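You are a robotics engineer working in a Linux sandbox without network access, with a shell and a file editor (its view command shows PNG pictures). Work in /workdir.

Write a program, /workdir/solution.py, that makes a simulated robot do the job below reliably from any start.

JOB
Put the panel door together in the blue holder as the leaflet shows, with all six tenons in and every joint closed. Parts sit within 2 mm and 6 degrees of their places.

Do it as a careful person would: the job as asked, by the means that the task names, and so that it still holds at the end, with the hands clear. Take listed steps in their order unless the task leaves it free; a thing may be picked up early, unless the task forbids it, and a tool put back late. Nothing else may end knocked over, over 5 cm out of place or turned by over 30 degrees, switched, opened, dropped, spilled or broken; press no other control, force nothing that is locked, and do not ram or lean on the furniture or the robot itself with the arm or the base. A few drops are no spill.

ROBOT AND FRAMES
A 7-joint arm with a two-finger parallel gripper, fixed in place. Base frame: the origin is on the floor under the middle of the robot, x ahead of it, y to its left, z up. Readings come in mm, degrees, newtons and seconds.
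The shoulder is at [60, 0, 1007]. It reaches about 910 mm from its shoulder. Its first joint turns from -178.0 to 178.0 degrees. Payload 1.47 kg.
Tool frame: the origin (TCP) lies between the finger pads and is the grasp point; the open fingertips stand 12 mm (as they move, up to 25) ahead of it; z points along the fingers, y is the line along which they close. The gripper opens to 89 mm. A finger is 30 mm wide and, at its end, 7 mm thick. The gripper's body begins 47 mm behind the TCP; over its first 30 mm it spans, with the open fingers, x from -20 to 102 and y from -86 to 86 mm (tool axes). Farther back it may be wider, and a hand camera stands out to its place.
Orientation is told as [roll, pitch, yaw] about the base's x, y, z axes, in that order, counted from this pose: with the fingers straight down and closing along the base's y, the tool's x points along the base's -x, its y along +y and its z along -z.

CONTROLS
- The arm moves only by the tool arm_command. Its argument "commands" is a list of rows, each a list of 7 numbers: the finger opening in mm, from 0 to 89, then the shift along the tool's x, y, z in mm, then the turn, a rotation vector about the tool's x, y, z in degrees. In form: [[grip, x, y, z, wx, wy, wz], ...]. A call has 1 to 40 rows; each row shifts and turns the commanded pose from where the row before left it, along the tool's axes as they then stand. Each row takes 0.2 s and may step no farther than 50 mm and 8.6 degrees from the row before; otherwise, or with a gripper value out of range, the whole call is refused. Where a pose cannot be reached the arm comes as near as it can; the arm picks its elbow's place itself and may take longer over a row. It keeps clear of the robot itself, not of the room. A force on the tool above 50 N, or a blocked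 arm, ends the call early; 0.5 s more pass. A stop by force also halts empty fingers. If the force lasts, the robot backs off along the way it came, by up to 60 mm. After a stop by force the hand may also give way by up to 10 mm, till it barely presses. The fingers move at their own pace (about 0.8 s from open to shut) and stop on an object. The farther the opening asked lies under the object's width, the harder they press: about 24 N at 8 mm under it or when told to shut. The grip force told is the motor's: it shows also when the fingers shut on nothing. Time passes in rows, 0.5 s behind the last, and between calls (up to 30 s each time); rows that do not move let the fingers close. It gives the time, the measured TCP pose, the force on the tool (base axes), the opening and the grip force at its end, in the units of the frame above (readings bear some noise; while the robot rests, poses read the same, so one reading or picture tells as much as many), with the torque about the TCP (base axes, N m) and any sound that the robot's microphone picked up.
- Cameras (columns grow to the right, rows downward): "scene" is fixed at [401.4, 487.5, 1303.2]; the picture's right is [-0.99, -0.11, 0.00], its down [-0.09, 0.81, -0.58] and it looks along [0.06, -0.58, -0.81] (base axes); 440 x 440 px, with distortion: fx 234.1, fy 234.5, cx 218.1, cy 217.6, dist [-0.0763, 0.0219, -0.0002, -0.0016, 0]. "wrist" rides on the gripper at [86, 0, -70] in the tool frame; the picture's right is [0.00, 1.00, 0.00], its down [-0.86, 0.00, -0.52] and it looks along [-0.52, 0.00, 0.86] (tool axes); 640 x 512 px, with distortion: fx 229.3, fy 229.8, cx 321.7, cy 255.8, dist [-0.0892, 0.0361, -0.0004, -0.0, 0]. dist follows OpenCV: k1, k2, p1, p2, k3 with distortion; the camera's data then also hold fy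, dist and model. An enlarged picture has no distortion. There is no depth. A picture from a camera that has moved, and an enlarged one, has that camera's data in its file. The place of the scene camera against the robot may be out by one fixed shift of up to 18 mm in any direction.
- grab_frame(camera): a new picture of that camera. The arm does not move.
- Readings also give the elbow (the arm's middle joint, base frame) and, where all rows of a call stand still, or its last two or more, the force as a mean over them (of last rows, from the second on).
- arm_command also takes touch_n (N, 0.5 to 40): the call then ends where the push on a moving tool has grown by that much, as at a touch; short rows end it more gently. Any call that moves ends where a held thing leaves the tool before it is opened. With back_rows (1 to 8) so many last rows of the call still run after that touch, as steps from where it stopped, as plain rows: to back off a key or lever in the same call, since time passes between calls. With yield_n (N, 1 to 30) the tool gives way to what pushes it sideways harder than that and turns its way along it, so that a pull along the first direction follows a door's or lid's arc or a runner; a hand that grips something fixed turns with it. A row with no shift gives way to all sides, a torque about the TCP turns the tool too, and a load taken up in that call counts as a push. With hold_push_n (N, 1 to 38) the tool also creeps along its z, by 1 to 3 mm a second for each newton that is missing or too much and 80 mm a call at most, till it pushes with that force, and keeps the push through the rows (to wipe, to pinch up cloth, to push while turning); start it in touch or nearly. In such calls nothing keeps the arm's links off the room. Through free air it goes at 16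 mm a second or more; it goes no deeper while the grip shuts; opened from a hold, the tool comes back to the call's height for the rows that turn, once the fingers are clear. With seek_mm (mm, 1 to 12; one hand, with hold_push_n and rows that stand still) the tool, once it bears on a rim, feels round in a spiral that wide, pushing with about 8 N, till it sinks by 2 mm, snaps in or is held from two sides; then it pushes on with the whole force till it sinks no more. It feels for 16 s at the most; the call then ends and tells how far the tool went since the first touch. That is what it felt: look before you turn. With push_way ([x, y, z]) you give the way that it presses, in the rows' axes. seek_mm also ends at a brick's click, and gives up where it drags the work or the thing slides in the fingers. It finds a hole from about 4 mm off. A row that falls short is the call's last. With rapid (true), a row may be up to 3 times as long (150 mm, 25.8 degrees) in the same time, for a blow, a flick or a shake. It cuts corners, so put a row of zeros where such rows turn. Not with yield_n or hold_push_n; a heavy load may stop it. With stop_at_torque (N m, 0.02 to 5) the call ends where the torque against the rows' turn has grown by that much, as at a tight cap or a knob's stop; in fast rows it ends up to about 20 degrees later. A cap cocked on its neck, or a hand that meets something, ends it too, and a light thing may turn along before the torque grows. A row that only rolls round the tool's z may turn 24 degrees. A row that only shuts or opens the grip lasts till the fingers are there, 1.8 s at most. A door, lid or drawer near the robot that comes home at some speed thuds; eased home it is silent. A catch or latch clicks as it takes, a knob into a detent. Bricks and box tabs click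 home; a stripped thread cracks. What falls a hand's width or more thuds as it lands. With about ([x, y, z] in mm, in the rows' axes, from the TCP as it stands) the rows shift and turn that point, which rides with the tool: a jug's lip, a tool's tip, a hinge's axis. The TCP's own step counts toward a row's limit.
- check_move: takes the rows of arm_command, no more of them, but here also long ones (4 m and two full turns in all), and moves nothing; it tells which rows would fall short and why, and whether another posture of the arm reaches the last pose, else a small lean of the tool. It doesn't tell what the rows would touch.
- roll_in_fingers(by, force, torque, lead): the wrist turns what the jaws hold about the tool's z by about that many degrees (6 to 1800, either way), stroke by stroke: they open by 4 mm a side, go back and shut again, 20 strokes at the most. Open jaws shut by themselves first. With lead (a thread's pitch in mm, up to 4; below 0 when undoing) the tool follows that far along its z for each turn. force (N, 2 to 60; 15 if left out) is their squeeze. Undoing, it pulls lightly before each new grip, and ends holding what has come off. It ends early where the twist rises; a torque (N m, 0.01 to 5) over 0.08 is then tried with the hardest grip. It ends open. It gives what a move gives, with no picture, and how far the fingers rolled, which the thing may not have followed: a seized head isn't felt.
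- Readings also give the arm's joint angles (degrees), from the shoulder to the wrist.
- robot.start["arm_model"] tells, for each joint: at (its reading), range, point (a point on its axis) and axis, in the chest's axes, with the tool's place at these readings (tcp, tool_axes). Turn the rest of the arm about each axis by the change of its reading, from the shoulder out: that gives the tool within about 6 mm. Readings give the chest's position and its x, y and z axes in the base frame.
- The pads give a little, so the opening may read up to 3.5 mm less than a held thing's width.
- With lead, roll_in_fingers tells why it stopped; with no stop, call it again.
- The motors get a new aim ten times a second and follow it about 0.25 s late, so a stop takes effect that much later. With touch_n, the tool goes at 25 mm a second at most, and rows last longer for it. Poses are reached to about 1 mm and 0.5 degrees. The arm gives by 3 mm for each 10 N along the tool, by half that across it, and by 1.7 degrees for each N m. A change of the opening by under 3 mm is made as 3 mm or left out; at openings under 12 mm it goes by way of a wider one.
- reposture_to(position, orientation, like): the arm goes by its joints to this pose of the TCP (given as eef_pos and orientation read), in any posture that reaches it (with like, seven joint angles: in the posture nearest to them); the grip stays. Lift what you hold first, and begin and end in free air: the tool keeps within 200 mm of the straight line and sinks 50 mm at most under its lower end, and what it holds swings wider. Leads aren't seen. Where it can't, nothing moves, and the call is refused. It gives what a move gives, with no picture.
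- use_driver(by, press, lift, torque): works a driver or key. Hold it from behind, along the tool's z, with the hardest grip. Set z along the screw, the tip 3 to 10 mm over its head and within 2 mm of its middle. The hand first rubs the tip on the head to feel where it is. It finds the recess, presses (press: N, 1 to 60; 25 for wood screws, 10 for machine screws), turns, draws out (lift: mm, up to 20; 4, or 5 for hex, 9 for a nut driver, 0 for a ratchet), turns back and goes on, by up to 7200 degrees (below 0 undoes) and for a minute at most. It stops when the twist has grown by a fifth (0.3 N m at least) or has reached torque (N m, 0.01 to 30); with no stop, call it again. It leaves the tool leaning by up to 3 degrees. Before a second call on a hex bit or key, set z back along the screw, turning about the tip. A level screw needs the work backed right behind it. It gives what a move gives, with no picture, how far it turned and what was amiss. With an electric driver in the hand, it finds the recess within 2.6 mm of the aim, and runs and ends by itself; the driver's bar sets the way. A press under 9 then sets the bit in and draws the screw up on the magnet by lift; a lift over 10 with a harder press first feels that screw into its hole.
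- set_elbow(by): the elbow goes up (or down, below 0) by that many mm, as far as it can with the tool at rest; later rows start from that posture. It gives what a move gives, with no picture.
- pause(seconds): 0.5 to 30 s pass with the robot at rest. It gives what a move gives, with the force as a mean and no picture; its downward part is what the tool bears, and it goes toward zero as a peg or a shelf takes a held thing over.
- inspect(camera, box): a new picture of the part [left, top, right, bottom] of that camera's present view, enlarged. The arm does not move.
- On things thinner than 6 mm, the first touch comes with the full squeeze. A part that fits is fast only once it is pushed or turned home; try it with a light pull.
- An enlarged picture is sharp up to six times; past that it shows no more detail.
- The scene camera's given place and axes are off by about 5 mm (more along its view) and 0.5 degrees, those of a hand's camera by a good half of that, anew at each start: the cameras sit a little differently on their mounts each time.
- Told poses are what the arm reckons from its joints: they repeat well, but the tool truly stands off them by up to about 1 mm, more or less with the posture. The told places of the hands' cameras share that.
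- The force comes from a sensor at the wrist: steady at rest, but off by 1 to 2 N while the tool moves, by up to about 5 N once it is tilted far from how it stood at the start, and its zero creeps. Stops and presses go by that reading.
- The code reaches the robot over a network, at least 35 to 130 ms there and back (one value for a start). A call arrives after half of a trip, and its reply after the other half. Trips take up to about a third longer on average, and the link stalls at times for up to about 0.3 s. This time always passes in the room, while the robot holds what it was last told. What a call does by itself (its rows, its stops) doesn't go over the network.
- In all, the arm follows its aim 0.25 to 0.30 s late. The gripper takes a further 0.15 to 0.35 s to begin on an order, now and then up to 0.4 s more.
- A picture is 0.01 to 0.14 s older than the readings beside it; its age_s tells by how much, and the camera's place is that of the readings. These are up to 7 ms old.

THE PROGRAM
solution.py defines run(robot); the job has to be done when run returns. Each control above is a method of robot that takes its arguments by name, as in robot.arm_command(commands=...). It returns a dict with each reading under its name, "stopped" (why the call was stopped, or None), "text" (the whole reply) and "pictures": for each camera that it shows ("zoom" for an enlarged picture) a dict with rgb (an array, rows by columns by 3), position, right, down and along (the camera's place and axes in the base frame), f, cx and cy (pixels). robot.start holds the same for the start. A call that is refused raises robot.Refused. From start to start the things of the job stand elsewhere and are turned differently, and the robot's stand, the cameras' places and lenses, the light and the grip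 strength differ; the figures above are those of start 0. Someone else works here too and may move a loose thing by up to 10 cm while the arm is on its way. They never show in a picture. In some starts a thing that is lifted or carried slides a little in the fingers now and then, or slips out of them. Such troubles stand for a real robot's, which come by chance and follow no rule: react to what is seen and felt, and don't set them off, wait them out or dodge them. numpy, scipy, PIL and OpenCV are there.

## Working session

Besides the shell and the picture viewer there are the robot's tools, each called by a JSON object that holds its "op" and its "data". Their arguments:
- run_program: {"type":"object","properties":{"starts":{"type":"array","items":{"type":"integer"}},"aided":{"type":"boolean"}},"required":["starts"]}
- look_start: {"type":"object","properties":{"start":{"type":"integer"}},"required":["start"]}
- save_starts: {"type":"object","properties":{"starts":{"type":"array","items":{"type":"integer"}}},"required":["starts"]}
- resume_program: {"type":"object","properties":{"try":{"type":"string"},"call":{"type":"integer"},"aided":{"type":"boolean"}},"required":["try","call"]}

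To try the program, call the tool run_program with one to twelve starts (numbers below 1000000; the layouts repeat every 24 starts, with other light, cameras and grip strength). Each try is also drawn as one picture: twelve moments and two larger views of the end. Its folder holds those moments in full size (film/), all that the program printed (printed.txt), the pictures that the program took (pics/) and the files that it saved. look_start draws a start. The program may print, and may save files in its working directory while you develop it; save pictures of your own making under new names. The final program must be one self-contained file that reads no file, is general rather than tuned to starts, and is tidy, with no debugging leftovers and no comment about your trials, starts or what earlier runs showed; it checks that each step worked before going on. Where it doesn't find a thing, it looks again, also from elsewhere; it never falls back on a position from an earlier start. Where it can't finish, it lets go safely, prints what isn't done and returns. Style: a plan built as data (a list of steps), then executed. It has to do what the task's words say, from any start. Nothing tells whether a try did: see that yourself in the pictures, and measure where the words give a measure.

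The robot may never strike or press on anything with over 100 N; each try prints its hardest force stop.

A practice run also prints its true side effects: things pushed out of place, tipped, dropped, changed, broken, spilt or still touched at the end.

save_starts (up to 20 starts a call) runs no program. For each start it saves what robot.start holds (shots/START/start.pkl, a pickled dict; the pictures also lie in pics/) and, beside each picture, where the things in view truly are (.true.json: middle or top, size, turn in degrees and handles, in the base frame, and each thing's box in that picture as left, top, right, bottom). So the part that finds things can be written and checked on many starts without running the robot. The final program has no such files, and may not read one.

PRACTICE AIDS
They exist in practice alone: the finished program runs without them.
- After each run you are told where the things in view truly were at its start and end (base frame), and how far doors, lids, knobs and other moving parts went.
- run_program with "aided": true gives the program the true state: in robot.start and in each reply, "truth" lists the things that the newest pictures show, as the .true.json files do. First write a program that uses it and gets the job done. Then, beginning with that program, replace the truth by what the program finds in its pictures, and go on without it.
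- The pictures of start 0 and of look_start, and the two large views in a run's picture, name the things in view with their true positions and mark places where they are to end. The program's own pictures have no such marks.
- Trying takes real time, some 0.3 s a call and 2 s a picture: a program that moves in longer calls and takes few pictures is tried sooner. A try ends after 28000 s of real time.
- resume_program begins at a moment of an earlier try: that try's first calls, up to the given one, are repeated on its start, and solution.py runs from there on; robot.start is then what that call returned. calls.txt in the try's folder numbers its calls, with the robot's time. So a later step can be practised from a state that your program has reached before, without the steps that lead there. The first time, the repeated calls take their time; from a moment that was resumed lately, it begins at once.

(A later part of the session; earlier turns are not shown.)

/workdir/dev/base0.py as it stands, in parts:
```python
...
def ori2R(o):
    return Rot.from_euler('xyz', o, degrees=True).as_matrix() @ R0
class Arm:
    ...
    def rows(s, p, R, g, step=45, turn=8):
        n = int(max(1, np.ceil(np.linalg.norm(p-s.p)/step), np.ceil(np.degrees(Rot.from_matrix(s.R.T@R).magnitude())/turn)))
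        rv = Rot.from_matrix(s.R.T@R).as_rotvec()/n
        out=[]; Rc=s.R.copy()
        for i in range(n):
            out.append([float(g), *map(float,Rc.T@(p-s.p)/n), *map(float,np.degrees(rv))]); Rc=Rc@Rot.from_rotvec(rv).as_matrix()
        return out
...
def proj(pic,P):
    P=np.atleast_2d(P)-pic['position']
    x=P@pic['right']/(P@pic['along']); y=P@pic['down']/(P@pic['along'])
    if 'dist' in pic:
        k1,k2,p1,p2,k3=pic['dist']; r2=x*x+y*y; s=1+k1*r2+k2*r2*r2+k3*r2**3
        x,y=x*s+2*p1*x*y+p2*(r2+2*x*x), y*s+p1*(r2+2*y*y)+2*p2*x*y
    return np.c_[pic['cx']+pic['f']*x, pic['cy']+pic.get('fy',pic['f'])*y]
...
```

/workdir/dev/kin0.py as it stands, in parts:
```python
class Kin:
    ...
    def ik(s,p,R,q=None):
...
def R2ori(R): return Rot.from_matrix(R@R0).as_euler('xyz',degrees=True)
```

View /workdir/pics/a.png

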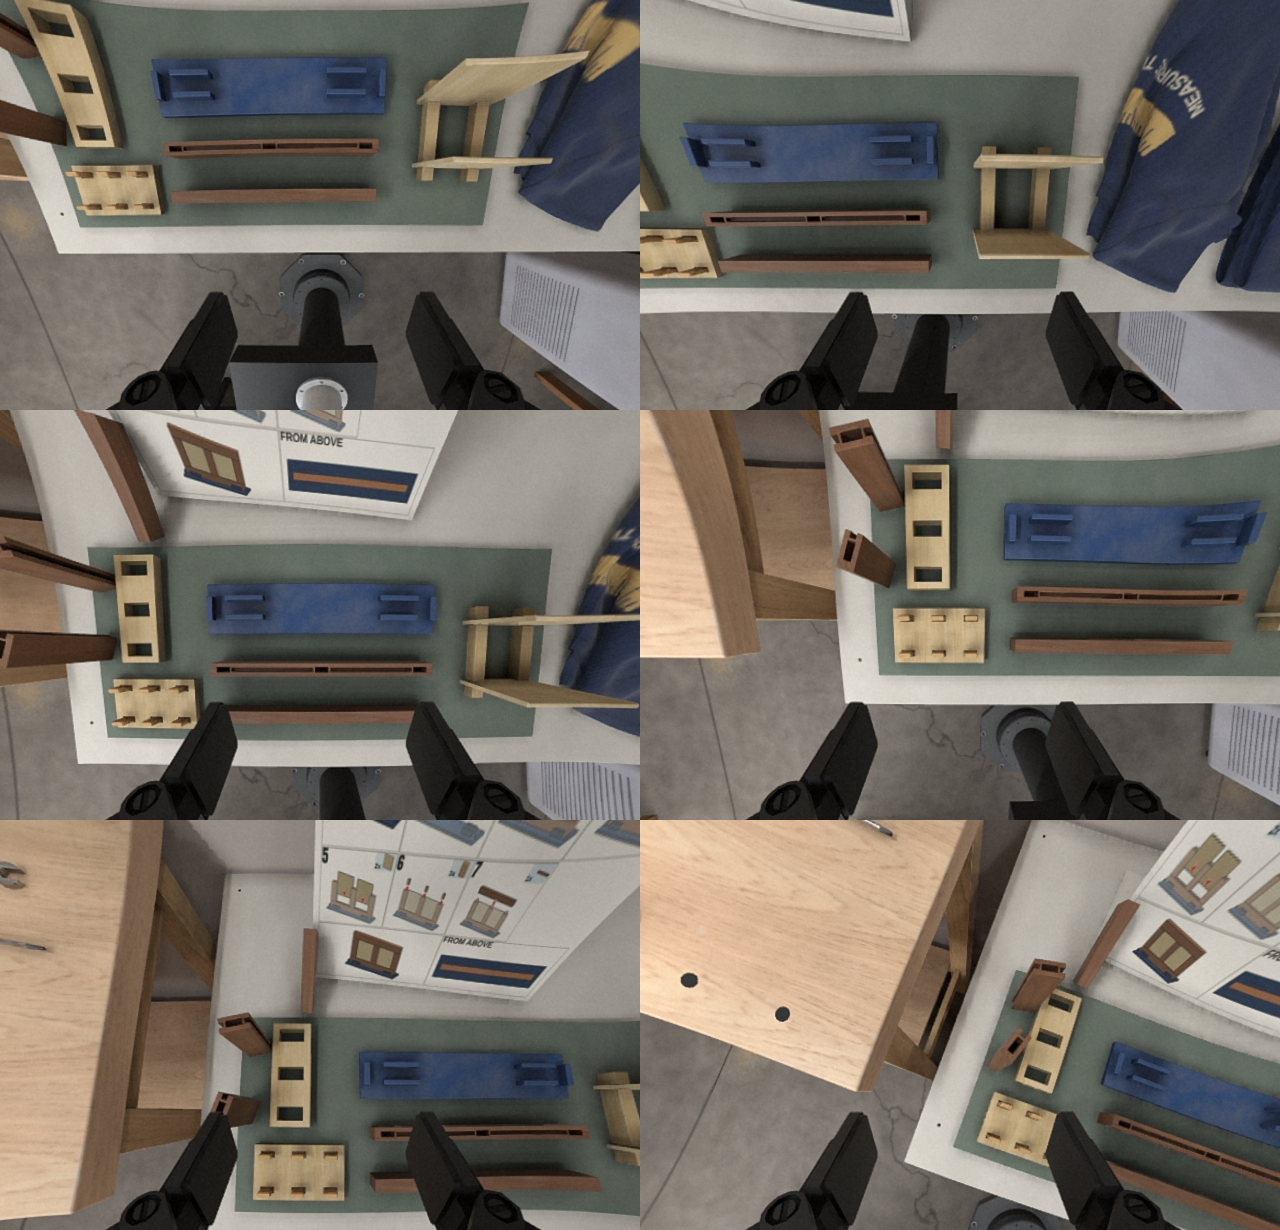

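View /workdir/pics/b.png

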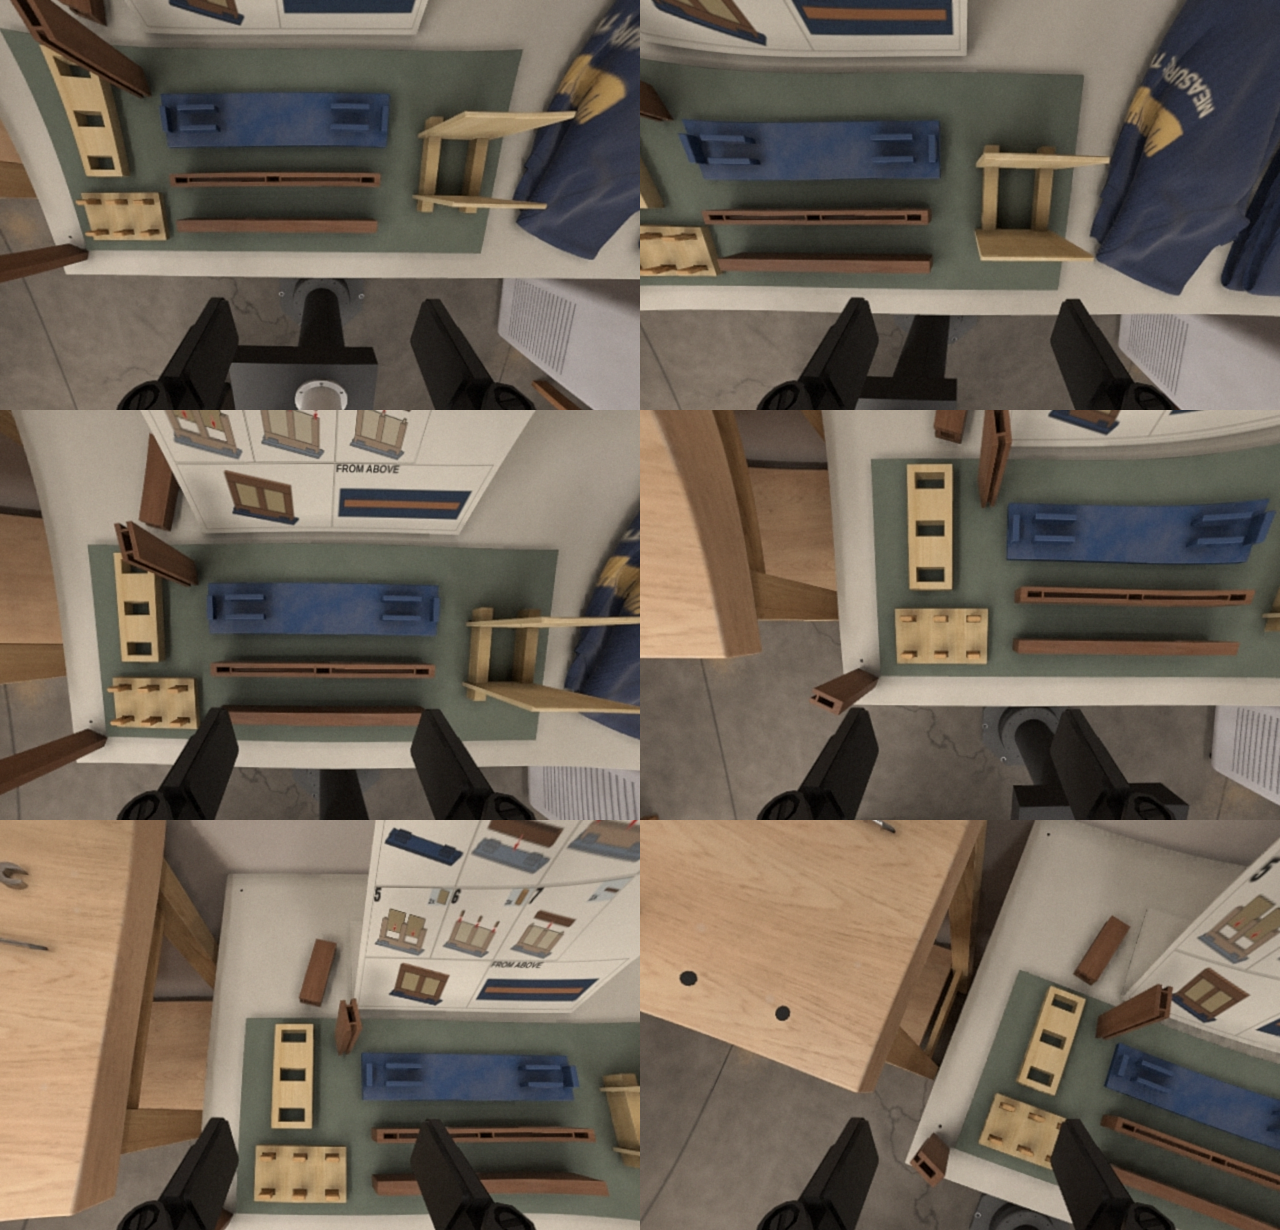

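```bash
cd /workdir; cat dev/base0.py dev/kin0.py > solution.py; cat >> solution.py <<'E'
def run(robot):
    a=Arm(robot); k=Kin(robot.start)
    R=ori2R([0,0,90]); p=np.array([470,-60,950.])
    q,e=k.ik(p,R)
    l=robot.reposture_to(position=list(map(float,p)),orientation=list(map(float,R2ori(R))),like=list(map(float,np.degrees(q))))
    st={'l':l}
    def show(tag,l): st['l']=l; print(tag,l['eef_pos'],l['orientation'],'F',l['force'],'g',l['finger_gap'],l['grip_force'],l['stopped'],l['clock'])
    def go(p,o,g,tag='',step=45,**kw):
        l=st['l']; a.p=np.array(l['eef_pos']); a.R=ori2R(l['orientation'])
        l=robot.arm_command(commands=a.rows(np.array(p,float),ori2R(o),g,step),**kw); show(tag,l); return l
    show('rep',l)
    X=[670,-50]
    go([*X,900],[0,0,90],89)
    for i in range(4): go([*X,900],[0,0,90],89,'corr')
    show('pause',robot.pause(seconds=1))
    pics={}
    for g in (89,60,40,20,8,0):
        go([*X,790],[0,0,90],g); robot.arm_command(commands=[[g,0,0,0,0,0,0]]*3)
        l=go([*X,750],[0,0,90],g,'touch',step=4,touch_n=4)
        if g==89: print(l['text'])
        show('pause',robot.pause(seconds=0.5))
    for i in range(3): show('push1',robot.arm_command(commands=[[0,0,0,1,0,0,0]]))
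    show('back',robot.arm_command(commands=[[0,0,0,-30,0,0,0]]))
    go([520,0,1000],[0,0,90],89)
    out={}
    for g in (89,50,20,6):
      for yaw in (90,180):
        go([500,0,1000],[0,0,yaw],g); robot.arm_command(commands=[[g,0,0,0,0,0,0]]*3)
        sc=robot.start['pictures']['scene']; u,v=proj(sc,[500,0,1070])[0]
        out[g,yaw]=(robot.inspect(camera='scene',box=[int(u-45),int(v-45),int(u+45),int(v+45)])['pictures']['zoom'],st['l']['eef_pos'],st['l']['orientation'])
      out[g]=robot.grab_frame(camera='wrist')['pictures']['wrist']
    pickle.dump(out,open('grip.pkl','wb'))
E
```

```text
(no output)
```

{"op": "run_program", "data": {"starts": [12]}}

```text
start 12: the program ran to its end; ended at 81 s after 64 calls; force stops 0; side effects: none; picture: runs/008_start12/film.png
truly, at the start (base frame, mm): door stile middle [510.0, 30.0, 769.0], turned -90.0 degrees; door stile middle [435.0, 30.0, 769.0], turned -90.0 degrees; end rail middle [518.0, 383.0, 811.0], turned 99.0 degrees; middle rail middle [635.0, 270.0, 811.0], turned -174.0 degrees; end rail middle [614.0, 410.0, 811.0], turned -164.0 degrees; loose tenon middle [420.0, 365.0, 767.0], turned -90.0 degrees; loose tenon middle [420.0, 315.0, 767.0], turned -90.0 degrees; loose tenon middle [420.0, 265.0, 767.0], turned -90.0 degrees; loose tenon middle [475.0, 365.0, 767.0], turned -90.0 degrees; loose tenon middle [475.0, 315.0, 767.0], turned -90.0 degrees; loose tenon middle [475.0, 265.0, 767.0], turned -90.0 degrees; door panel middle [482.0, -270.0, 818.0], turned -90.0 degrees; door panel middle [582.0, -270.0, 818.0], turned -90.0 degrees; door parts board middle [545.0, 30.0, 755.0], turned -90.0 degrees; door holder middle [605.0, 30.0, 763.0], turned -90.0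 degrees
truly, at the end (base frame, mm): door stile middle [510.0, 30.0, 769.0], turned -90.0 degrees; door stile middle [435.0, 30.0, 769.0], turned -90.0 degrees; end rail middle [518.0, 383.0, 811.0], turned 99.0 degrees; middle rail middle [635.0, 270.0, 811.0], turned -174.0 degrees; end rail middle [614.0, 410.0, 811.0], turned -164.0 degrees; loose tenon middle [420.0, 365.0, 767.0], turned -90.0 degrees; loose tenon middle [420.0, 315.0, 767.0], turned -90.0 degrees; loose tenon middle [420.0, 265.0, 767.0], turned -90.0 degrees; loose tenon middle [475.0, 365.0, 767.0], turned -90.0 degrees; loose tenon middle [475.0, 315.0, 767.0], turned -90.0 degrees; loose tenon middle [475.0, 265.0, 767.0], turned -90.0 degrees; door panel middle [482.0, -270.0, 818.0], turned -90.0 degrees; door panel middle [582.0, -270.0, 818.0], turned -90.0 degrees; door parts board middle [545.0, 30.0, 755.0], turned -90.0 degrees; door holder middle [605.0, 30.0, 763.0], turned -90.0 degrees; door leaflet middle [870.0, 65.0, 873.0], turned -98.0 degrees
.9] g 40.0 1.1 stopped in row 4: the force on the tool changed by as much as was asked; the commanded pose now lies on the row's line, as far along as the tool got 25.5
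pause [670.2, -50.1, 783.2] [0.0, 0.3, 90.0] F [0.2, -0.3, 0.1] g 40.0 0.0 None 26.5
 [669.8, -49.7, 789.6] [0.0, -0.4, 90.0] F [0.3, 0.1, -0.1] g 20.0 0.0 None 27.9
touch [669.6, -50.0, 774.2] [0.0, -0.2, 89.9] F [-0.5, -0.4, 0.9] g 20.0 0.4 stopped in row 6: the force on the tool changed by as much as was asked; the commanded pose now lies on the row's line, as far along as the tool got 30.9
pause [669.8, -49.9, 774.2] [-0.1, -0.2, 90.0] F [-0.1, -0.3, 0.4] g 20.0 0.1 None 31.9
 [669.9, -50.4, 790.0] [0.3, 0.1, 90.0] F [0.1, -0.1, 0.1] g 8.1 0.0 None 33.3
touch [670.4, -50.4, 774.1] [0.3, 0.1, 90.0] F [-0.7, -0.2, 1.4] g 8.1 0.0 stopped in row 7: the force on the tool changed by as much as was asked; the commanded pose now lies on the row's line, as far along as the tool got 36.4
pause [670.2, -50.4, 774.2] [-0.4, 0.2, 90.0] F [0.0, -0.2, 0.4] g 8.1 0.1 None 37.5
 [669.7, -49.7, 789.6] [0.3, 0.1, 90.0] F [0.3, -0.1, 0.0] g 0.0 22.3 None 38.8
touch [669.7, -49.6, 773.3] [0.4, 0.0, 90.0] F [-0.4, 0.0, 1.4] g 0.0 22.3 stopped in row 6: the force on the tool changed by as much as was asked; the commanded pose now lies on the row's line, as far along as the tool got 41.9
pause [669.9, -49.6, 773.3] [0.3, 0.1, 90.0] F [0.1, 0.1, 0.9] g 0.0 22.6 None 42.9
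push1 [670.0, -49.7, 773.3] [0.3, 0.0, 90.0] F [-0.4, 0.1, 2.7] g 0.0 22.9 None 43.7
push1 [670.0, -49.7, 773.3] [0.3, 0.0, 90.0] F [-1.3, 0.0, 4.7] g 0.0 21.8 None 44.5
push1 [670.0, -49.7, 773.2] [0.3, 0.0, 90.0] F [-2.3, 0.2, 6.4] g 0.0 22.1 None 45.4
back [670.5, -49.2, 800.2] [0.3, 0.1, 90.0] F [0.3, -0.1, 0.3] g 0.0 22.6 None 46.3
 [518.9, -1.1, 1000.1] [-0.2, -0.4, 90.0] F [0.0, 0.0, 0.6] g 88.8 0.1 None 48.3
 [499.7, 0.2, 999.7] [0.0, 0.3, 90.0] F [0.4, -0.3, 0.3] g 88.8 0.2 None 49.1
 [500.2, 0.3, 999.9] [0.0, 0.0, -179.8] F [0.4, -0.3, 0.2] g 88.8 0.0 None 53.4
 [499.7, 0.1, 999.8] [-0.1, 0.0, 89.9] F [0.4, -0.4, 0.2] g 50.0 0.0 None 57.7
 [500.0, -0.3, 999.9] [0.0, 0.0, -180.0] F [0.2, -0.4, 0.4] g 50.0 0.1 None 62.0
 [499.9, -0.0, 999.9] [-0.1, 0.0, 90.1] F [0.2, -0.3, 0.2] g 20.0 0.2 None 66.4
 [499.8, -0.0, 999.9] [-0.1, -0.4, 179.9] F [0.4, 0.0, 0.3] g 20.0 0.0 None 70.7
 [499.8, -0.0, 1000.0] [-0.2, 0.0, 89.8] F [0.3, -0.3, 0.1] g 5.9 0.1 None 75.0
 [500.0, 0.4, 1000.1] [-0.1, 0.0, -179.9] F [0.2, -0.3, 0.2] g 5.9 0.0 None 79.3
```

```bash
cd /workdir; head -36 runs/008_start12/printed.txt | cut -c1-130; python3 -c "
import cv2,pickle,numpy as np
o=pickle.load(open('runs/008_start12/grip.pkl','rb'))
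g=lambda k:(255*(o[k][0]['rgb'][:,:,::-1]/255.)**0.6).astype(np.uint8)
print(o[89,90][0]['rgb'].shape)
cv2.imwrite('pics/a.png',np.vstack([np.hstack([g((w,y)) for w in (89,50,6)]) for y in (90,180)]))
"
```

```text
rep [470.6, -59.9, 949.8] [0.1, 0.0, 89.9] F [0.1, 0.0, 0.0] g 88.8 0.1 None 5.2
 [670.2, -49.8, 899.7] [0.1, 0.0, 90.0] F [0.2, -0.1, -0.4] g 88.8 0.0 None 6.9
corr [669.5, -49.7, 900.7] [-0.1, 0.0, 90.0] F [0.2, -0.1, -0.3] g 88.8 0.0 None 7.7
corr [669.8, -50.6, 900.2] [-0.1, 0.0, 90.0] F [0.0, 0.0, -0.1] g 88.8 0.0 None 8.5
corr [669.6, -50.4, 899.7] [-0.1, 0.0, 90.0] F [0.1, -0.1, 0.1] g 88.8 0.0 None 9.3
corr [670.4, -49.5, 899.8] [-0.1, 0.0, 90.0] F [-0.1, 0.1, 0.0] g 88.8 0.0 None 10.1
pause [670.4, -49.6, 899.8] [-0.1, 0.0, 90.0] F [0.0, 0.0, 0.0] g 88.8 0.1 None 11.7
 [669.8, -49.8, 790.4] [0.3, 0.0, 90.0] F [0.1, -0.2, 0.3] g 88.8 0.0 None 12.9
touch [669.7, -49.4, 788.9] [0.3, 0.0, 90.0] F [0.0, 0.2, 0.9] g 88.8 0.0 stopped in row 3: the force on the tool changed by as mu
clock: 15.2
eef_pos: [669.7, -49.4, 788.9]
orientation: [0.3, 0.0, 90.0]
force: [0.0, 0.2, 0.9]
ft_torque: [-0.02, 0.05, 0.0]
finger_gap: 88.8
grip_force: 0.0
joint angles: [-5.2, 39.4, 0.8, 91.2, -0.7, 49.8, 85.8]
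elbow: [286.1, -20.0, 1200.1]
joints allow a turn about the tool's z of: [120.0, -290.0]
chest position: [0.1, 0.1, 1006.9]
chest axes: [[1.0, 0.0, 0.0], [0.0, 1.0, 0.0], [0.0, 0.0, 1.0]]
stopped in row 3: the force on the tool changed by as much as was asked; the commanded pose now lies on the row's line, as far alo
pause [669.7, -49.4, 788.9] [0.3, 0.0, 90.0] F [-0.1, 0.1, 0.7] g 88.8 0.1 None 16.2
 [670.1, -50.4, 790.0] [-0.4, 0.1, 90.0] F [-0.1, 0.1, 0.2] g 59.9 0.2 None 17.6
touch [670.2, -50.5, 780.1] [0.1, -0.2, 90.0] F [-0.3, 0.0, 0.8] g 59.9 0.2 stopped in row 5: the force on the tool changed by as 
pause [670.2, -50.5, 780.2] [0.0, -0.3, 90.0] F [-0.1, -0.2, 0.7] g 59.9 0.2 None 21.5
 [669.5, -49.8, 789.9] [0.0, 0.3, 90.0] F [-0.2, -0.3, 0.0] g 40.0 0.1 None 22.9
touch [669.9, -50.1, 783.2] [0.1, 0.3, 90.0] F [-0.8, -0.1, 0.9] g 40.0 1.1 stopped in row 4: the force on the tool changed by as 
pause [670.2, -50.1, 783.2] [0.0, 0.3, 90.0] F [0.2, -0.3, 0.1] g 40.0 0.0 None 26.5
 [669.8, -49.7, 789.6] [0.0, -0.4, 90.0] F [0.3, 0.1, -0.1] g 20.0 0.0 None 27.9
touch [669.6, -50.0, 774.2] [0.0, -0.2, 89.9] F [-0.5, -0.4, 0.9] g 20.0 0.4 stopped in row 6: the force on the tool changed by as
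pause [669.8, -49.9, 774.2] [-0.1, -0.2, 90.0] F [-0.1, -0.3, 0.4] g 20.0 0.1 None 31.9
 [669.9, -50.4, 790.0] [0.3, 0.1, 90.0] F [0.1, -0.1, 0.1] g 8.1 0.0 None 33.3
touch [670.4, -50.4, 774.1] [0.3, 0.1, 90.0] F [-0.7, -0.2, 1.4] g 8.1 0.0 stopped in row 7: the force on the tool changed by as m
pause [670.2, -50.4, 774.2] [-0.4, 0.2, 90.0] F [0.0, -0.2, 0.4] g 8.1 0.1 None 37.5
 [669.7, -49.7, 789.6] [0.3, 0.1, 90.0] F [0.3, -0.1, 0.0] g 0.0 22.3 None 38.8
(440, 440, 3)
```

View /workdir/pics/a.png

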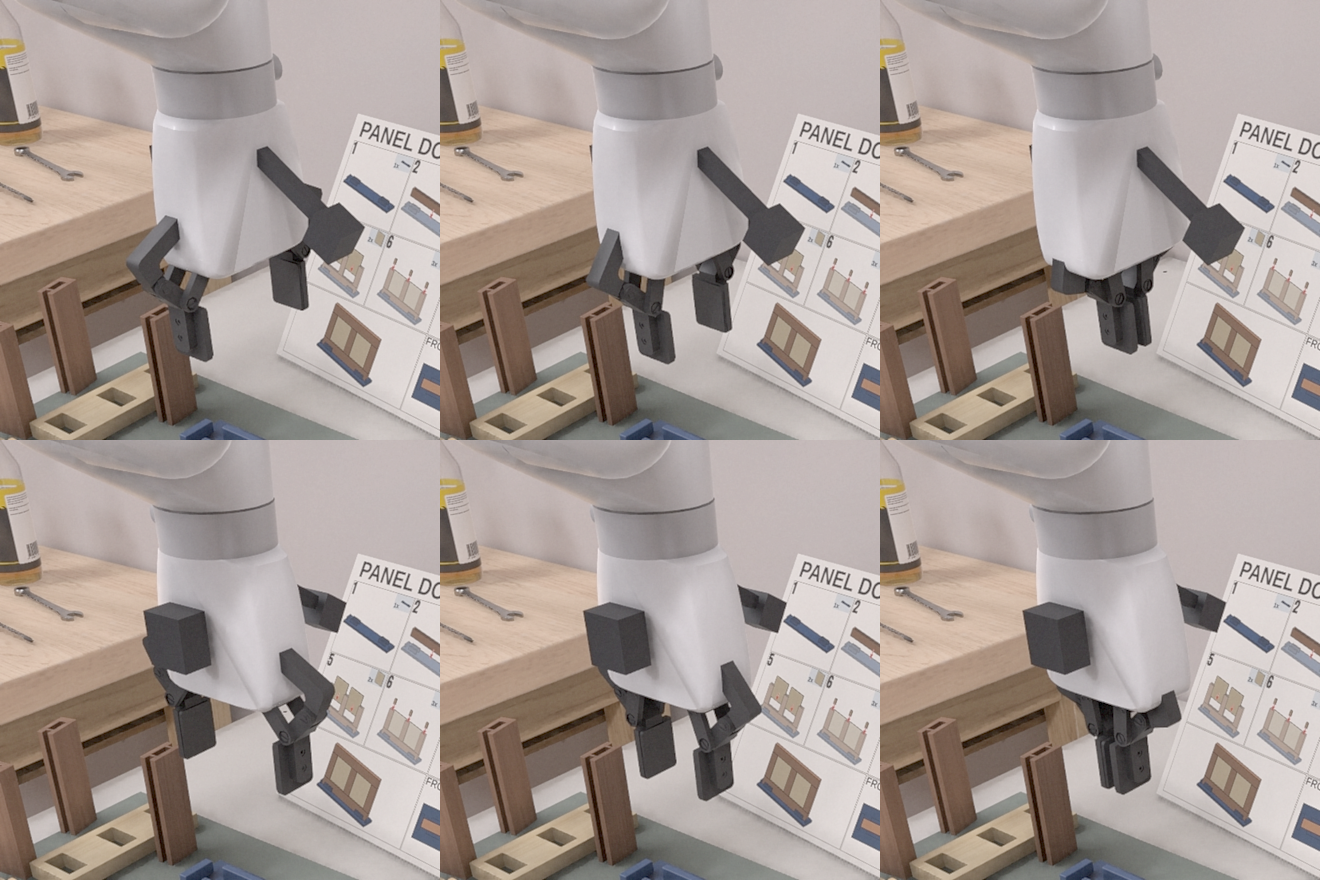

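```bash
cd /workdir; cat dev/base0.py dev/kin0.py > solution.py; cat >> solution.py <<'E'
def run(robot):
    a=Arm(robot); k=Kin(robot.start)
    R=ori2R([0,0,90]); p=np.array([470,-60,950.])
    q,e=k.ik(p,R)
    l=robot.reposture_to(position=list(map(float,p)),orientation=list(map(float,R2ori(R))),like=list(map(float,np.degrees(q))))
    st={'l':l}
    def show(tag,l): st['l']=l; print(tag,l['eef_pos'],l['orientation'],'F',l['force'],'g',l['finger_gap'],l['grip_force'],(l['stopped'] or '')[:50],l['clock'])
    a.p,a.R=p,R
    def go(p,o,g,tag='',step=45,**kw):
        l=robot.arm_command(commands=a.rows(np.array(p,float),ori2R(o),g,step),**kw); 
        if tag: show(tag,l)
        a.p=np.array(p,float); a.R=ori2R(o)
        if l['stopped']: a.p[2]=l['eef_pos'][2]
        return l
    show('rep',l)
    for i in range(3): go(p,[0,0,90],89,'zero')
    for i in range(4): go(p+[0.2*(i+1),0,0],[0,0,90],89,'x+.2')
    for i in range(3): go(p+[0,0,-3*(i+1)],[0,0,90],89,'z-3')
    for i in range(2):
        go(p+[0,0,30],[0,0,90],89); go(p,[0,0,90],89,'down30')
    for i in range(2):
        go(p+[0,0,30],[0,0,90],89); go(p,[0,0,90],89,'slow30',step=2)
    O=[0,0,90]
    def grip(g): show('grip',robot.arm_command(commands=[[g,0,0,0,0,0,0]]*2))
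    def push(P,g,tag,f=15):
        go(P,O,g,tag,step=3,touch_n=f)
        show(' rest',robot.pause(seconds=0.5))
    go([510,30,850],O,50); go([510,30,792],O,50); grip(0); go([510,30,850],O,0,'lift')
    go([605,30,850],O,0); go([605,30,825],O,0); push([605,30,799],0,'stile')
    grip(40); go([605,30,900],O,40)
    for (x,y),yy in zip([(420,265),(420,315),(475,265)],(-150,0,150)):
        go([x,y,950],O,25); go([x,y,796],O,25); grip(0); go([x,y,950],O,0,'lift')
        if yy==0: pickle.dump(zoom_t(robot),open('ten.pkl','wb'))
        go([605,30+yy,950],O,0); go([605,30+yy,850],O,0,'above'); push([605,30+yy,824],0,'tenon',20)
        grip(25); go([605,30+yy,950],O,25)
    print([ (t['name'],t['centre'],t['tilt']) for t in robot.grab_frame(camera='wrist')['truth']])
    O=[0,0,96]
    go([635,270,950],O,50); go([635,270,872],O,50); grip(0); go([635,270,970],O,0,'lift')
    O=[0,0,0+90]
    go([605,30,970],[0,0,186],0); 
    robot.grab_frame(camera='wrist')
def zoom_t(robot):
    return robot.inspect(camera='wrist',box=[270,200,376,330])['pictures']['zoom']
E
python3 - <<'E'
s=open('/workdir/solution.py').read()
s=s.replace("""    O=[0,0,96]
    go([635,270,950],O,50); go([635,270,872],O,50); grip(0); go([635,270,970],O,0,'lift')
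    O=[0,0,0+90]
    go([605,30,970],[0,0,186],0); 
""","""    O=[0,0,186]
    go([635,270,950],O,50); go([635,270,872],O,50); grip(0); go([635,270,970],O,0,'lift')
    O=[0,0,90]
    go([605,30,970],O,0); go([605,30,945],O,0,'above')
    pickle.dump(robot.inspect(camera='wrist',box=[220,110,426,330])['pictures']['zoom'],open('rail.pkl','wb'))
    push([605,30,918],0,'rail',20); grip(40); go([605,30,1000],O,40)
    go([482,-270,1000],O,30); go([482,-270,890],O,30); grip(0); go([482,-270,1000],O,0,'lift')
    pickle.dump(robot.inspect(camera='wrist',box=[160,20,486,330])['pictures']['zoom'],open('panel.pkl','wb'))
    go([482,-270,920],O,0);push([482,-270,888],0,'panel back',8); grip(30); go([482,-270,1000],O,30)
""")
open('/workdir/solution.py','w').write(s)
E
```

```text
(no output)
```

{"op": "run_program", "data": {"starts": [12], "aided": true}}

```text
start 12: the program ran to its end; ended at 128 s after 83 calls; force stops 0; side effects: none; picture: runs/009_start12/film.png
truly, at the start (base frame, mm): door stile middle [510.0, 30.0, 769.0], turned -90.0 degrees; door stile middle [435.0, 30.0, 769.0], turned -90.0 degrees; end rail middle [518.0, 383.0, 811.0], turned 99.0 degrees; middle rail middle [635.0, 270.0, 811.0], turned -174.0 degrees; end rail middle [614.0, 410.0, 811.0], turned -164.0 degrees; loose tenon middle [420.0, 365.0, 767.0], turned -90.0 degrees; loose tenon middle [420.0, 315.0, 767.0], turned -90.0 degrees; loose tenon middle [420.0, 265.0, 767.0], turned -90.0 degrees; loose tenon middle [475.0, 365.0, 767.0], turned -90.0 degrees; loose tenon middle [475.0, 315.0, 767.0], turned -90.0 degrees; loose tenon middle [475.0, 265.0, 767.0], turned -90.0 degrees; door panel middle [482.0, -270.0, 818.0], turned -90.0 degrees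; door panel middle [582.0, -270.0, 818.0], turned -90.0 degrees; door parts board middle [545.0, 30.0, 755.0], turned -90.0 degrees; door holder middle [605.0, 30.0, 763.0], turned -90.0 degrees
truly, at the end (base frame, mm): door stile middle [605.0, 30.0, 779.0], turned -90.0 degrees; door stile middle [435.0, 30.0, 769.0], turned -90.0 degrees; end rail middle [518.0, 383.0, 811.0], turned 99.0 degrees; middle rail middle [605.0, 31.0, 861.0], turned 90.0 degrees; end rail middle [614.0, 410.0, 811.0], turned -164.0 degrees; loose tenon middle [420.0, 365.0, 767.0], turned -90.0 degrees; loose tenon middle [605.0, -119.0, 799.0], turned -90.0 degrees; loose tenon middle [475.0, 315.0, 767.0], turned -90.0 degrees; door panel middle [535.0, -270.0, 813.0], turned -90.0 degrees; door panel middle [590.0, -270.0, 818.0], turned -90.0 degrees; blue t-shirt middle [612.0, -532.0, 758.0], its own corners (two of the hem, then the upper outer ends) [[462.0, -647.0, 742.0], [545.0, -521.0, 765.0], [495.0, -594.0, 746.0], [374.0, -567.0, 747.0]], the middle of its top edge [476.0, -405.0, 742.0], 25% lying open; door holder middle [605.0, 30.0, 763.0], turned -90.0 degrees; door parts board middle [545.0, 30.0, 755.0], turned -90.0 degrees
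0
lift [420.0, 314.3, 949.9] [0.3, 0.1, 90.0] F [0.2, -0.4, 0.1] g 8.1 27.4  66.4
above [605.6, 30.1, 850.2] [0.0, 0.0, 89.9] F [0.2, -0.2, 0.2] g 8.1 28.0  70.8
tenon [605.3, 30.5, 827.3] [0.1, 0.0, 90.0] F [-2.6, -0.9, 7.7] g 8.1 27.6  73.2
 rest [605.4, 30.6, 827.3] [0.0, 0.0, 90.0] F [-2.5, -0.7, 7.7] g 8.1 28.3  74.3
grip [606.1, 29.4, 827.5] [0.1, 0.0, 89.9] F [0.1, -0.2, 0.6] g 24.8 0.0  77.1
grip [474.9, 265.1, 795.6] [0.2, 0.1, 90.0] F [0.2, -0.2, 0.4] g 8.1 27.8  83.2
lift [474.5, 265.0, 950.0] [-0.1, 0.0, 89.9] F [0.5, -0.2, 0.5] g 8.1 28.3  84.6
above [605.6, 180.2, 850.4] [-0.1, 0.0, 89.9] F [0.1, -0.4, 0.8] g 8.1 27.7  87.2
tenon [605.1, 180.5, 827.3] [-0.1, 0.0, 89.9] F [-1.0, -1.0, 5.3] g 8.1 27.4  89.6
 rest [605.3, 180.6, 827.3] [-0.1, 0.0, 89.9] F [-0.8, -0.9, 5.3] g 8.1 28.1  90.7
grip [605.1, 180.5, 827.3] [0.0, 0.0, 89.9] F [0.4, -0.4, 0.2] g 24.8 0.0  92.7
[('door stile', [605.0, 30.0, 779.0], 0), ('door stile', [435.0, 30.0, 769.0], 180), ('end rail', [518.0, 383.0, 811.0], 0), ('middle rail', [635.0, 270.0, 811.0], 0), ('end rail', [614.0, 410.0, 811.0], 0), ('loose tenon', [420.0, 365.0, 767.0], 0), ('loose tenon', [605.0, 31.0, 799.0], 0), ('loose tenon', [475.0, 365.0, 767.0], 0), ('loose tenon', [475.0, 315.0, 767.0], 0), ('loose tenon', [605.0, 180.0, 799.0], 0), ('door panel', [482.0, -270.0, 818.0], 2), ('door panel', [582.0, -270.0, 818.0], 2), ('door holder', [605.0, 30.0, 763.0], 0), ('door parts board', [545.0, 30.0, 755.0], 0), ('door leaflet', [870.0, 65.0, 873.0], 0)]
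grip [636.0, 270.7, 871.9] [0.1, 0.0, -174.0] F [0.1, -0.3, 0.3] g 20.0 28.1  101.0
lift [634.8, 270.6, 969.3] [0.2, -0.1, -174.0] F [0.5, -0.4, -0.5] g 20.0 27.7  102.2
above [606.0, 30.4, 945.4] [0.0, -0.1, 89.9] F [0.3, -0.5, -0.4] g 20.0 28.4  106.4
rail [606.1, 30.3, 921.7] [0.0, 0.0, 89.9] F [-0.8, -1.0, 4.7] g 20.0 28.4  108.8
 rest [606.1, 30.3, 921.7] [0.0, 0.0, 89.9] F [-0.8, -1.0, 4.7] g 20.0 28.2  109.9
grip [606.0, 30.3, 921.8] [0.0, 0.0, 89.9] F [0.2, -0.3, 0.2] g 39.7 0.0  111.9
grip [482.2, -269.4, 890.3] [-0.2, 0.0, 90.0] F [1.9, -0.4, 0.5] g 5.9 26.9  120.0
lift [481.4, -269.3, 999.6] [0.1, -0.1, 89.9] F [0.5, -0.5, -0.4] g 5.9 27.2  121.2
panel back [482.5, -269.7, 912.0] [0.1, 0.0, 89.9] F [0.7, 0.1, 0.4] g 5.9 27.4 stopped in row 6: the force on the tool changed by 124.1
 rest [481.5, -269.4, 912.2] [0.0, 0.0, 89.9] F [0.5, -0.2, 0.2] g 5.9 26.9  125.2
grip [481.6, -269.4, 912.2] [0.1, 0.0, 89.9] F [0.5, -0.1, 0.3] g 30.0 0.0  126.8
```

```bash
cd /workdir; head -24 runs/009_start12/printed.txt | cut -c1-100; python3 -c "
import cv2,pickle,numpy as np
g=lambda k:(255*(pickle.load(open('runs/009_start12/'+k+'.pkl','rb'))['rgb'][:,:,::-1]/255.)**0.7).astype(np.uint8)
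cv2.imwrite('pics/a.png',np.hstack([g(k)[:,60:580] for k in ('ten','rail','panel')]))
"
```

```text
rep [470.6, -59.9, 949.8] [0.1, 0.0, 89.9] F [0.1, 0.0, 0.0] g 88.8 0.1  5.2
zero [470.5, -59.8, 950.2] [0.1, 0.0, 90.0] F [0.1, 0.1, -0.1] g 88.8 0.0  6.0
zero [470.5, -59.8, 950.1] [0.1, 0.0, 90.0] F [0.1, 0.1, -0.2] g 88.8 0.1  6.8
zero [470.5, -59.8, 950.1] [0.1, 0.0, 90.0] F [0.1, 0.1, 0.0] g 88.8 0.0  7.6
x+.2 [470.5, -59.8, 950.1] [0.1, 0.0, 90.0] F [0.1, 0.2, -0.1] g 88.8 0.0  8.4
x+.2 [470.5, -59.8, 950.1] [0.1, 0.0, 90.0] F [0.0, 0.1, 0.1] g 88.8 0.1  9.2
x+.2 [470.5, -59.8, 950.1] [0.1, 0.0, 90.0] F [0.1, 0.1, 0.0] g 88.8 0.1  10.0
x+.2 [470.5, -59.8, 950.1] [0.1, 0.0, 90.0] F [0.1, 0.1, 0.1] g 88.8 0.1  10.8
z-3 [470.3, -60.0, 946.7] [0.1, 0.0, 90.0] F [0.1, 0.0, 0.1] g 88.8 0.1  11.6
z-3 [470.3, -59.9, 943.8] [0.1, 0.0, 90.0] F [0.0, 0.0, 0.2] g 88.8 0.1  12.4
z-3 [470.2, -60.2, 940.5] [0.1, 0.0, 90.0] F [0.1, -0.2, 0.2] g 88.8 0.0  13.3
down30 [470.5, -60.2, 949.8] [0.2, 0.0, 89.9] F [0.0, -0.2, 0.1] g 88.8 0.1  14.9
down30 [469.4, -59.9, 950.2] [0.2, 0.0, 89.9] F [-0.4, 0.3, 0.0] g 88.8 0.1  16.5
slow30 [470.2, -60.2, 949.9] [0.1, 0.0, 90.0] F [-0.1, -0.3, 0.1] g 88.8 0.1  20.9
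slow30 [470.1, -60.4, 949.6] [0.1, 0.0, 90.0] F [0.1, 0.0, 0.1] g 88.8 0.1  25.4
grip [509.3, 29.7, 791.8] [0.2, 0.0, 90.0] F [-0.3, 0.1, 0.1] g 20.0 28.0  29.8
lift [509.7, 29.5, 849.8] [0.2, 0.0, 89.9] F [0.1, -0.6, -1.5] g 20.0 28.4  30.8
stile [605.5, 29.7, 801.7] [0.1, 0.0, 90.0] F [-1.6, -0.5, 4.2] g 20.0 28.0  35.2
 rest [605.5, 29.7, 801.7] [0.1, 0.0, 90.0] F [-1.5, -0.4, 4.2] g 20.0 27.9  36.3
grip [605.5, 29.7, 801.7] [0.2, 0.0, 90.0] F [0.3, -0.1, 0.4] g 40.0 0.0  38.1
grip [420.9, 264.2, 795.2] [0.1, 0.1, 90.0] F [0.3, -0.1, 0.2] g 8.1 27.9  45.6
lift [420.5, 263.8, 949.2] [0.2, 0.1, 90.0] F [0.3, -0.4, 0.6] g 8.1 27.5  47.0
above [606.1, -120.1, 850.4] [0.1, 0.1, 90.0] F [0.1, -0.1, 0.3] g 8.1 27.4  52.4
tenon [605.6, -119.8, 827.0] [0.1, 0.1, 90.0] F [-1.6, -0.1, 5.1] g 8.1 28.4  54.8
```

View /workdir/pics/a.png

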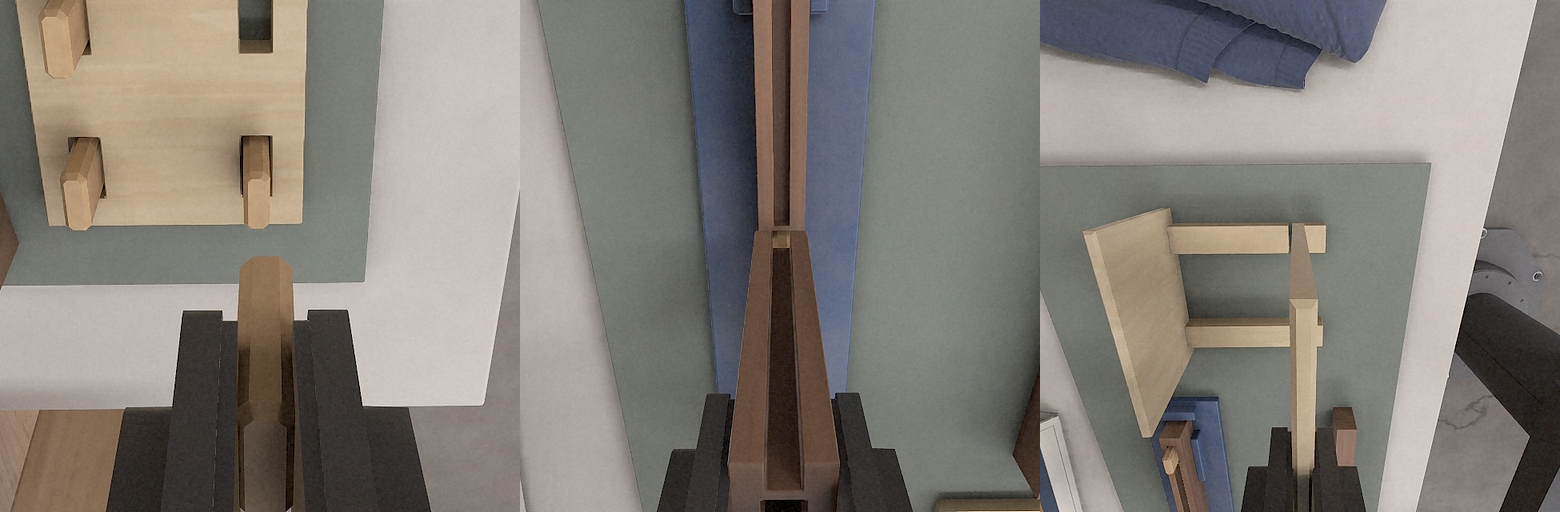

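```bash
cd /workdir
cat > dev/hand_overlay.py <<'E'
import cv2,pickle,numpy as np
exec(open('dev/base0.py').read())
o=pickle.load(open('runs/008_start12/grip.pkl','rb'))
def hand(g):
    h=g/2; s=(h-8.93)/55; tip=55*np.sqrt(1-s*s)-29.8
    B=[(-20,20,-50,50,-77,-47),(-38,38,-52,52,-150,-77),(72,106,-15,15,-100,-66),(30,85,-7,7,-135,-85),(-68,-30,-17,17,-128,-88)]
    for k in (1,-1):
        for x,a,b,z0,z1 in ((15,h,h+7,tip-12,tip),(15,h,h+12,tip-40,tip-12),(16,h-3,h+25,tip-62,tip-40),(16,30,max(h+42,62),-80,tip-62)):
            B.append((-x,x,min(k*a,k*b),max(k*a,k*b),z0,z1))
    return B
rows=[]
import sys
off=np.array([float(v) for v in sys.argv[1:4]])
for y in (90,180):
    r=[]
    for w in (89,6):
        pic,p,ori=o[w,y]; R=ori2R(ori)
        im=cv2.resize((255*(pic['rgb'][:,:,::-1]/255.)**0.6).astype(np.uint8),None,fx=2,fy=2,interpolation=cv2.INTER_CUBIC)
        for b in hand(w):
            C=np.array([[b[i],b[2+j],b[4+k]] for i in (0,1) for j in (0,1) for k in (0,1)])
            U=proj(pic,C@R.T+p+off)*2+0.5
            for i in range(8):
                for d in (1,2,4):
                    if not i&d: cv2.line(im,tuple(map(int,U[i])),tuple(map(int,U[i|d])),(0,0,255),1)
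        r.append(im[150:800,200:880])
    rows.append(np.hstack(r))
cv2.imwrite('pics/a.png',np.vstack(rows))
E
python3 dev/hand_overlay.py 0 0 0
```

```text
(no output)
```

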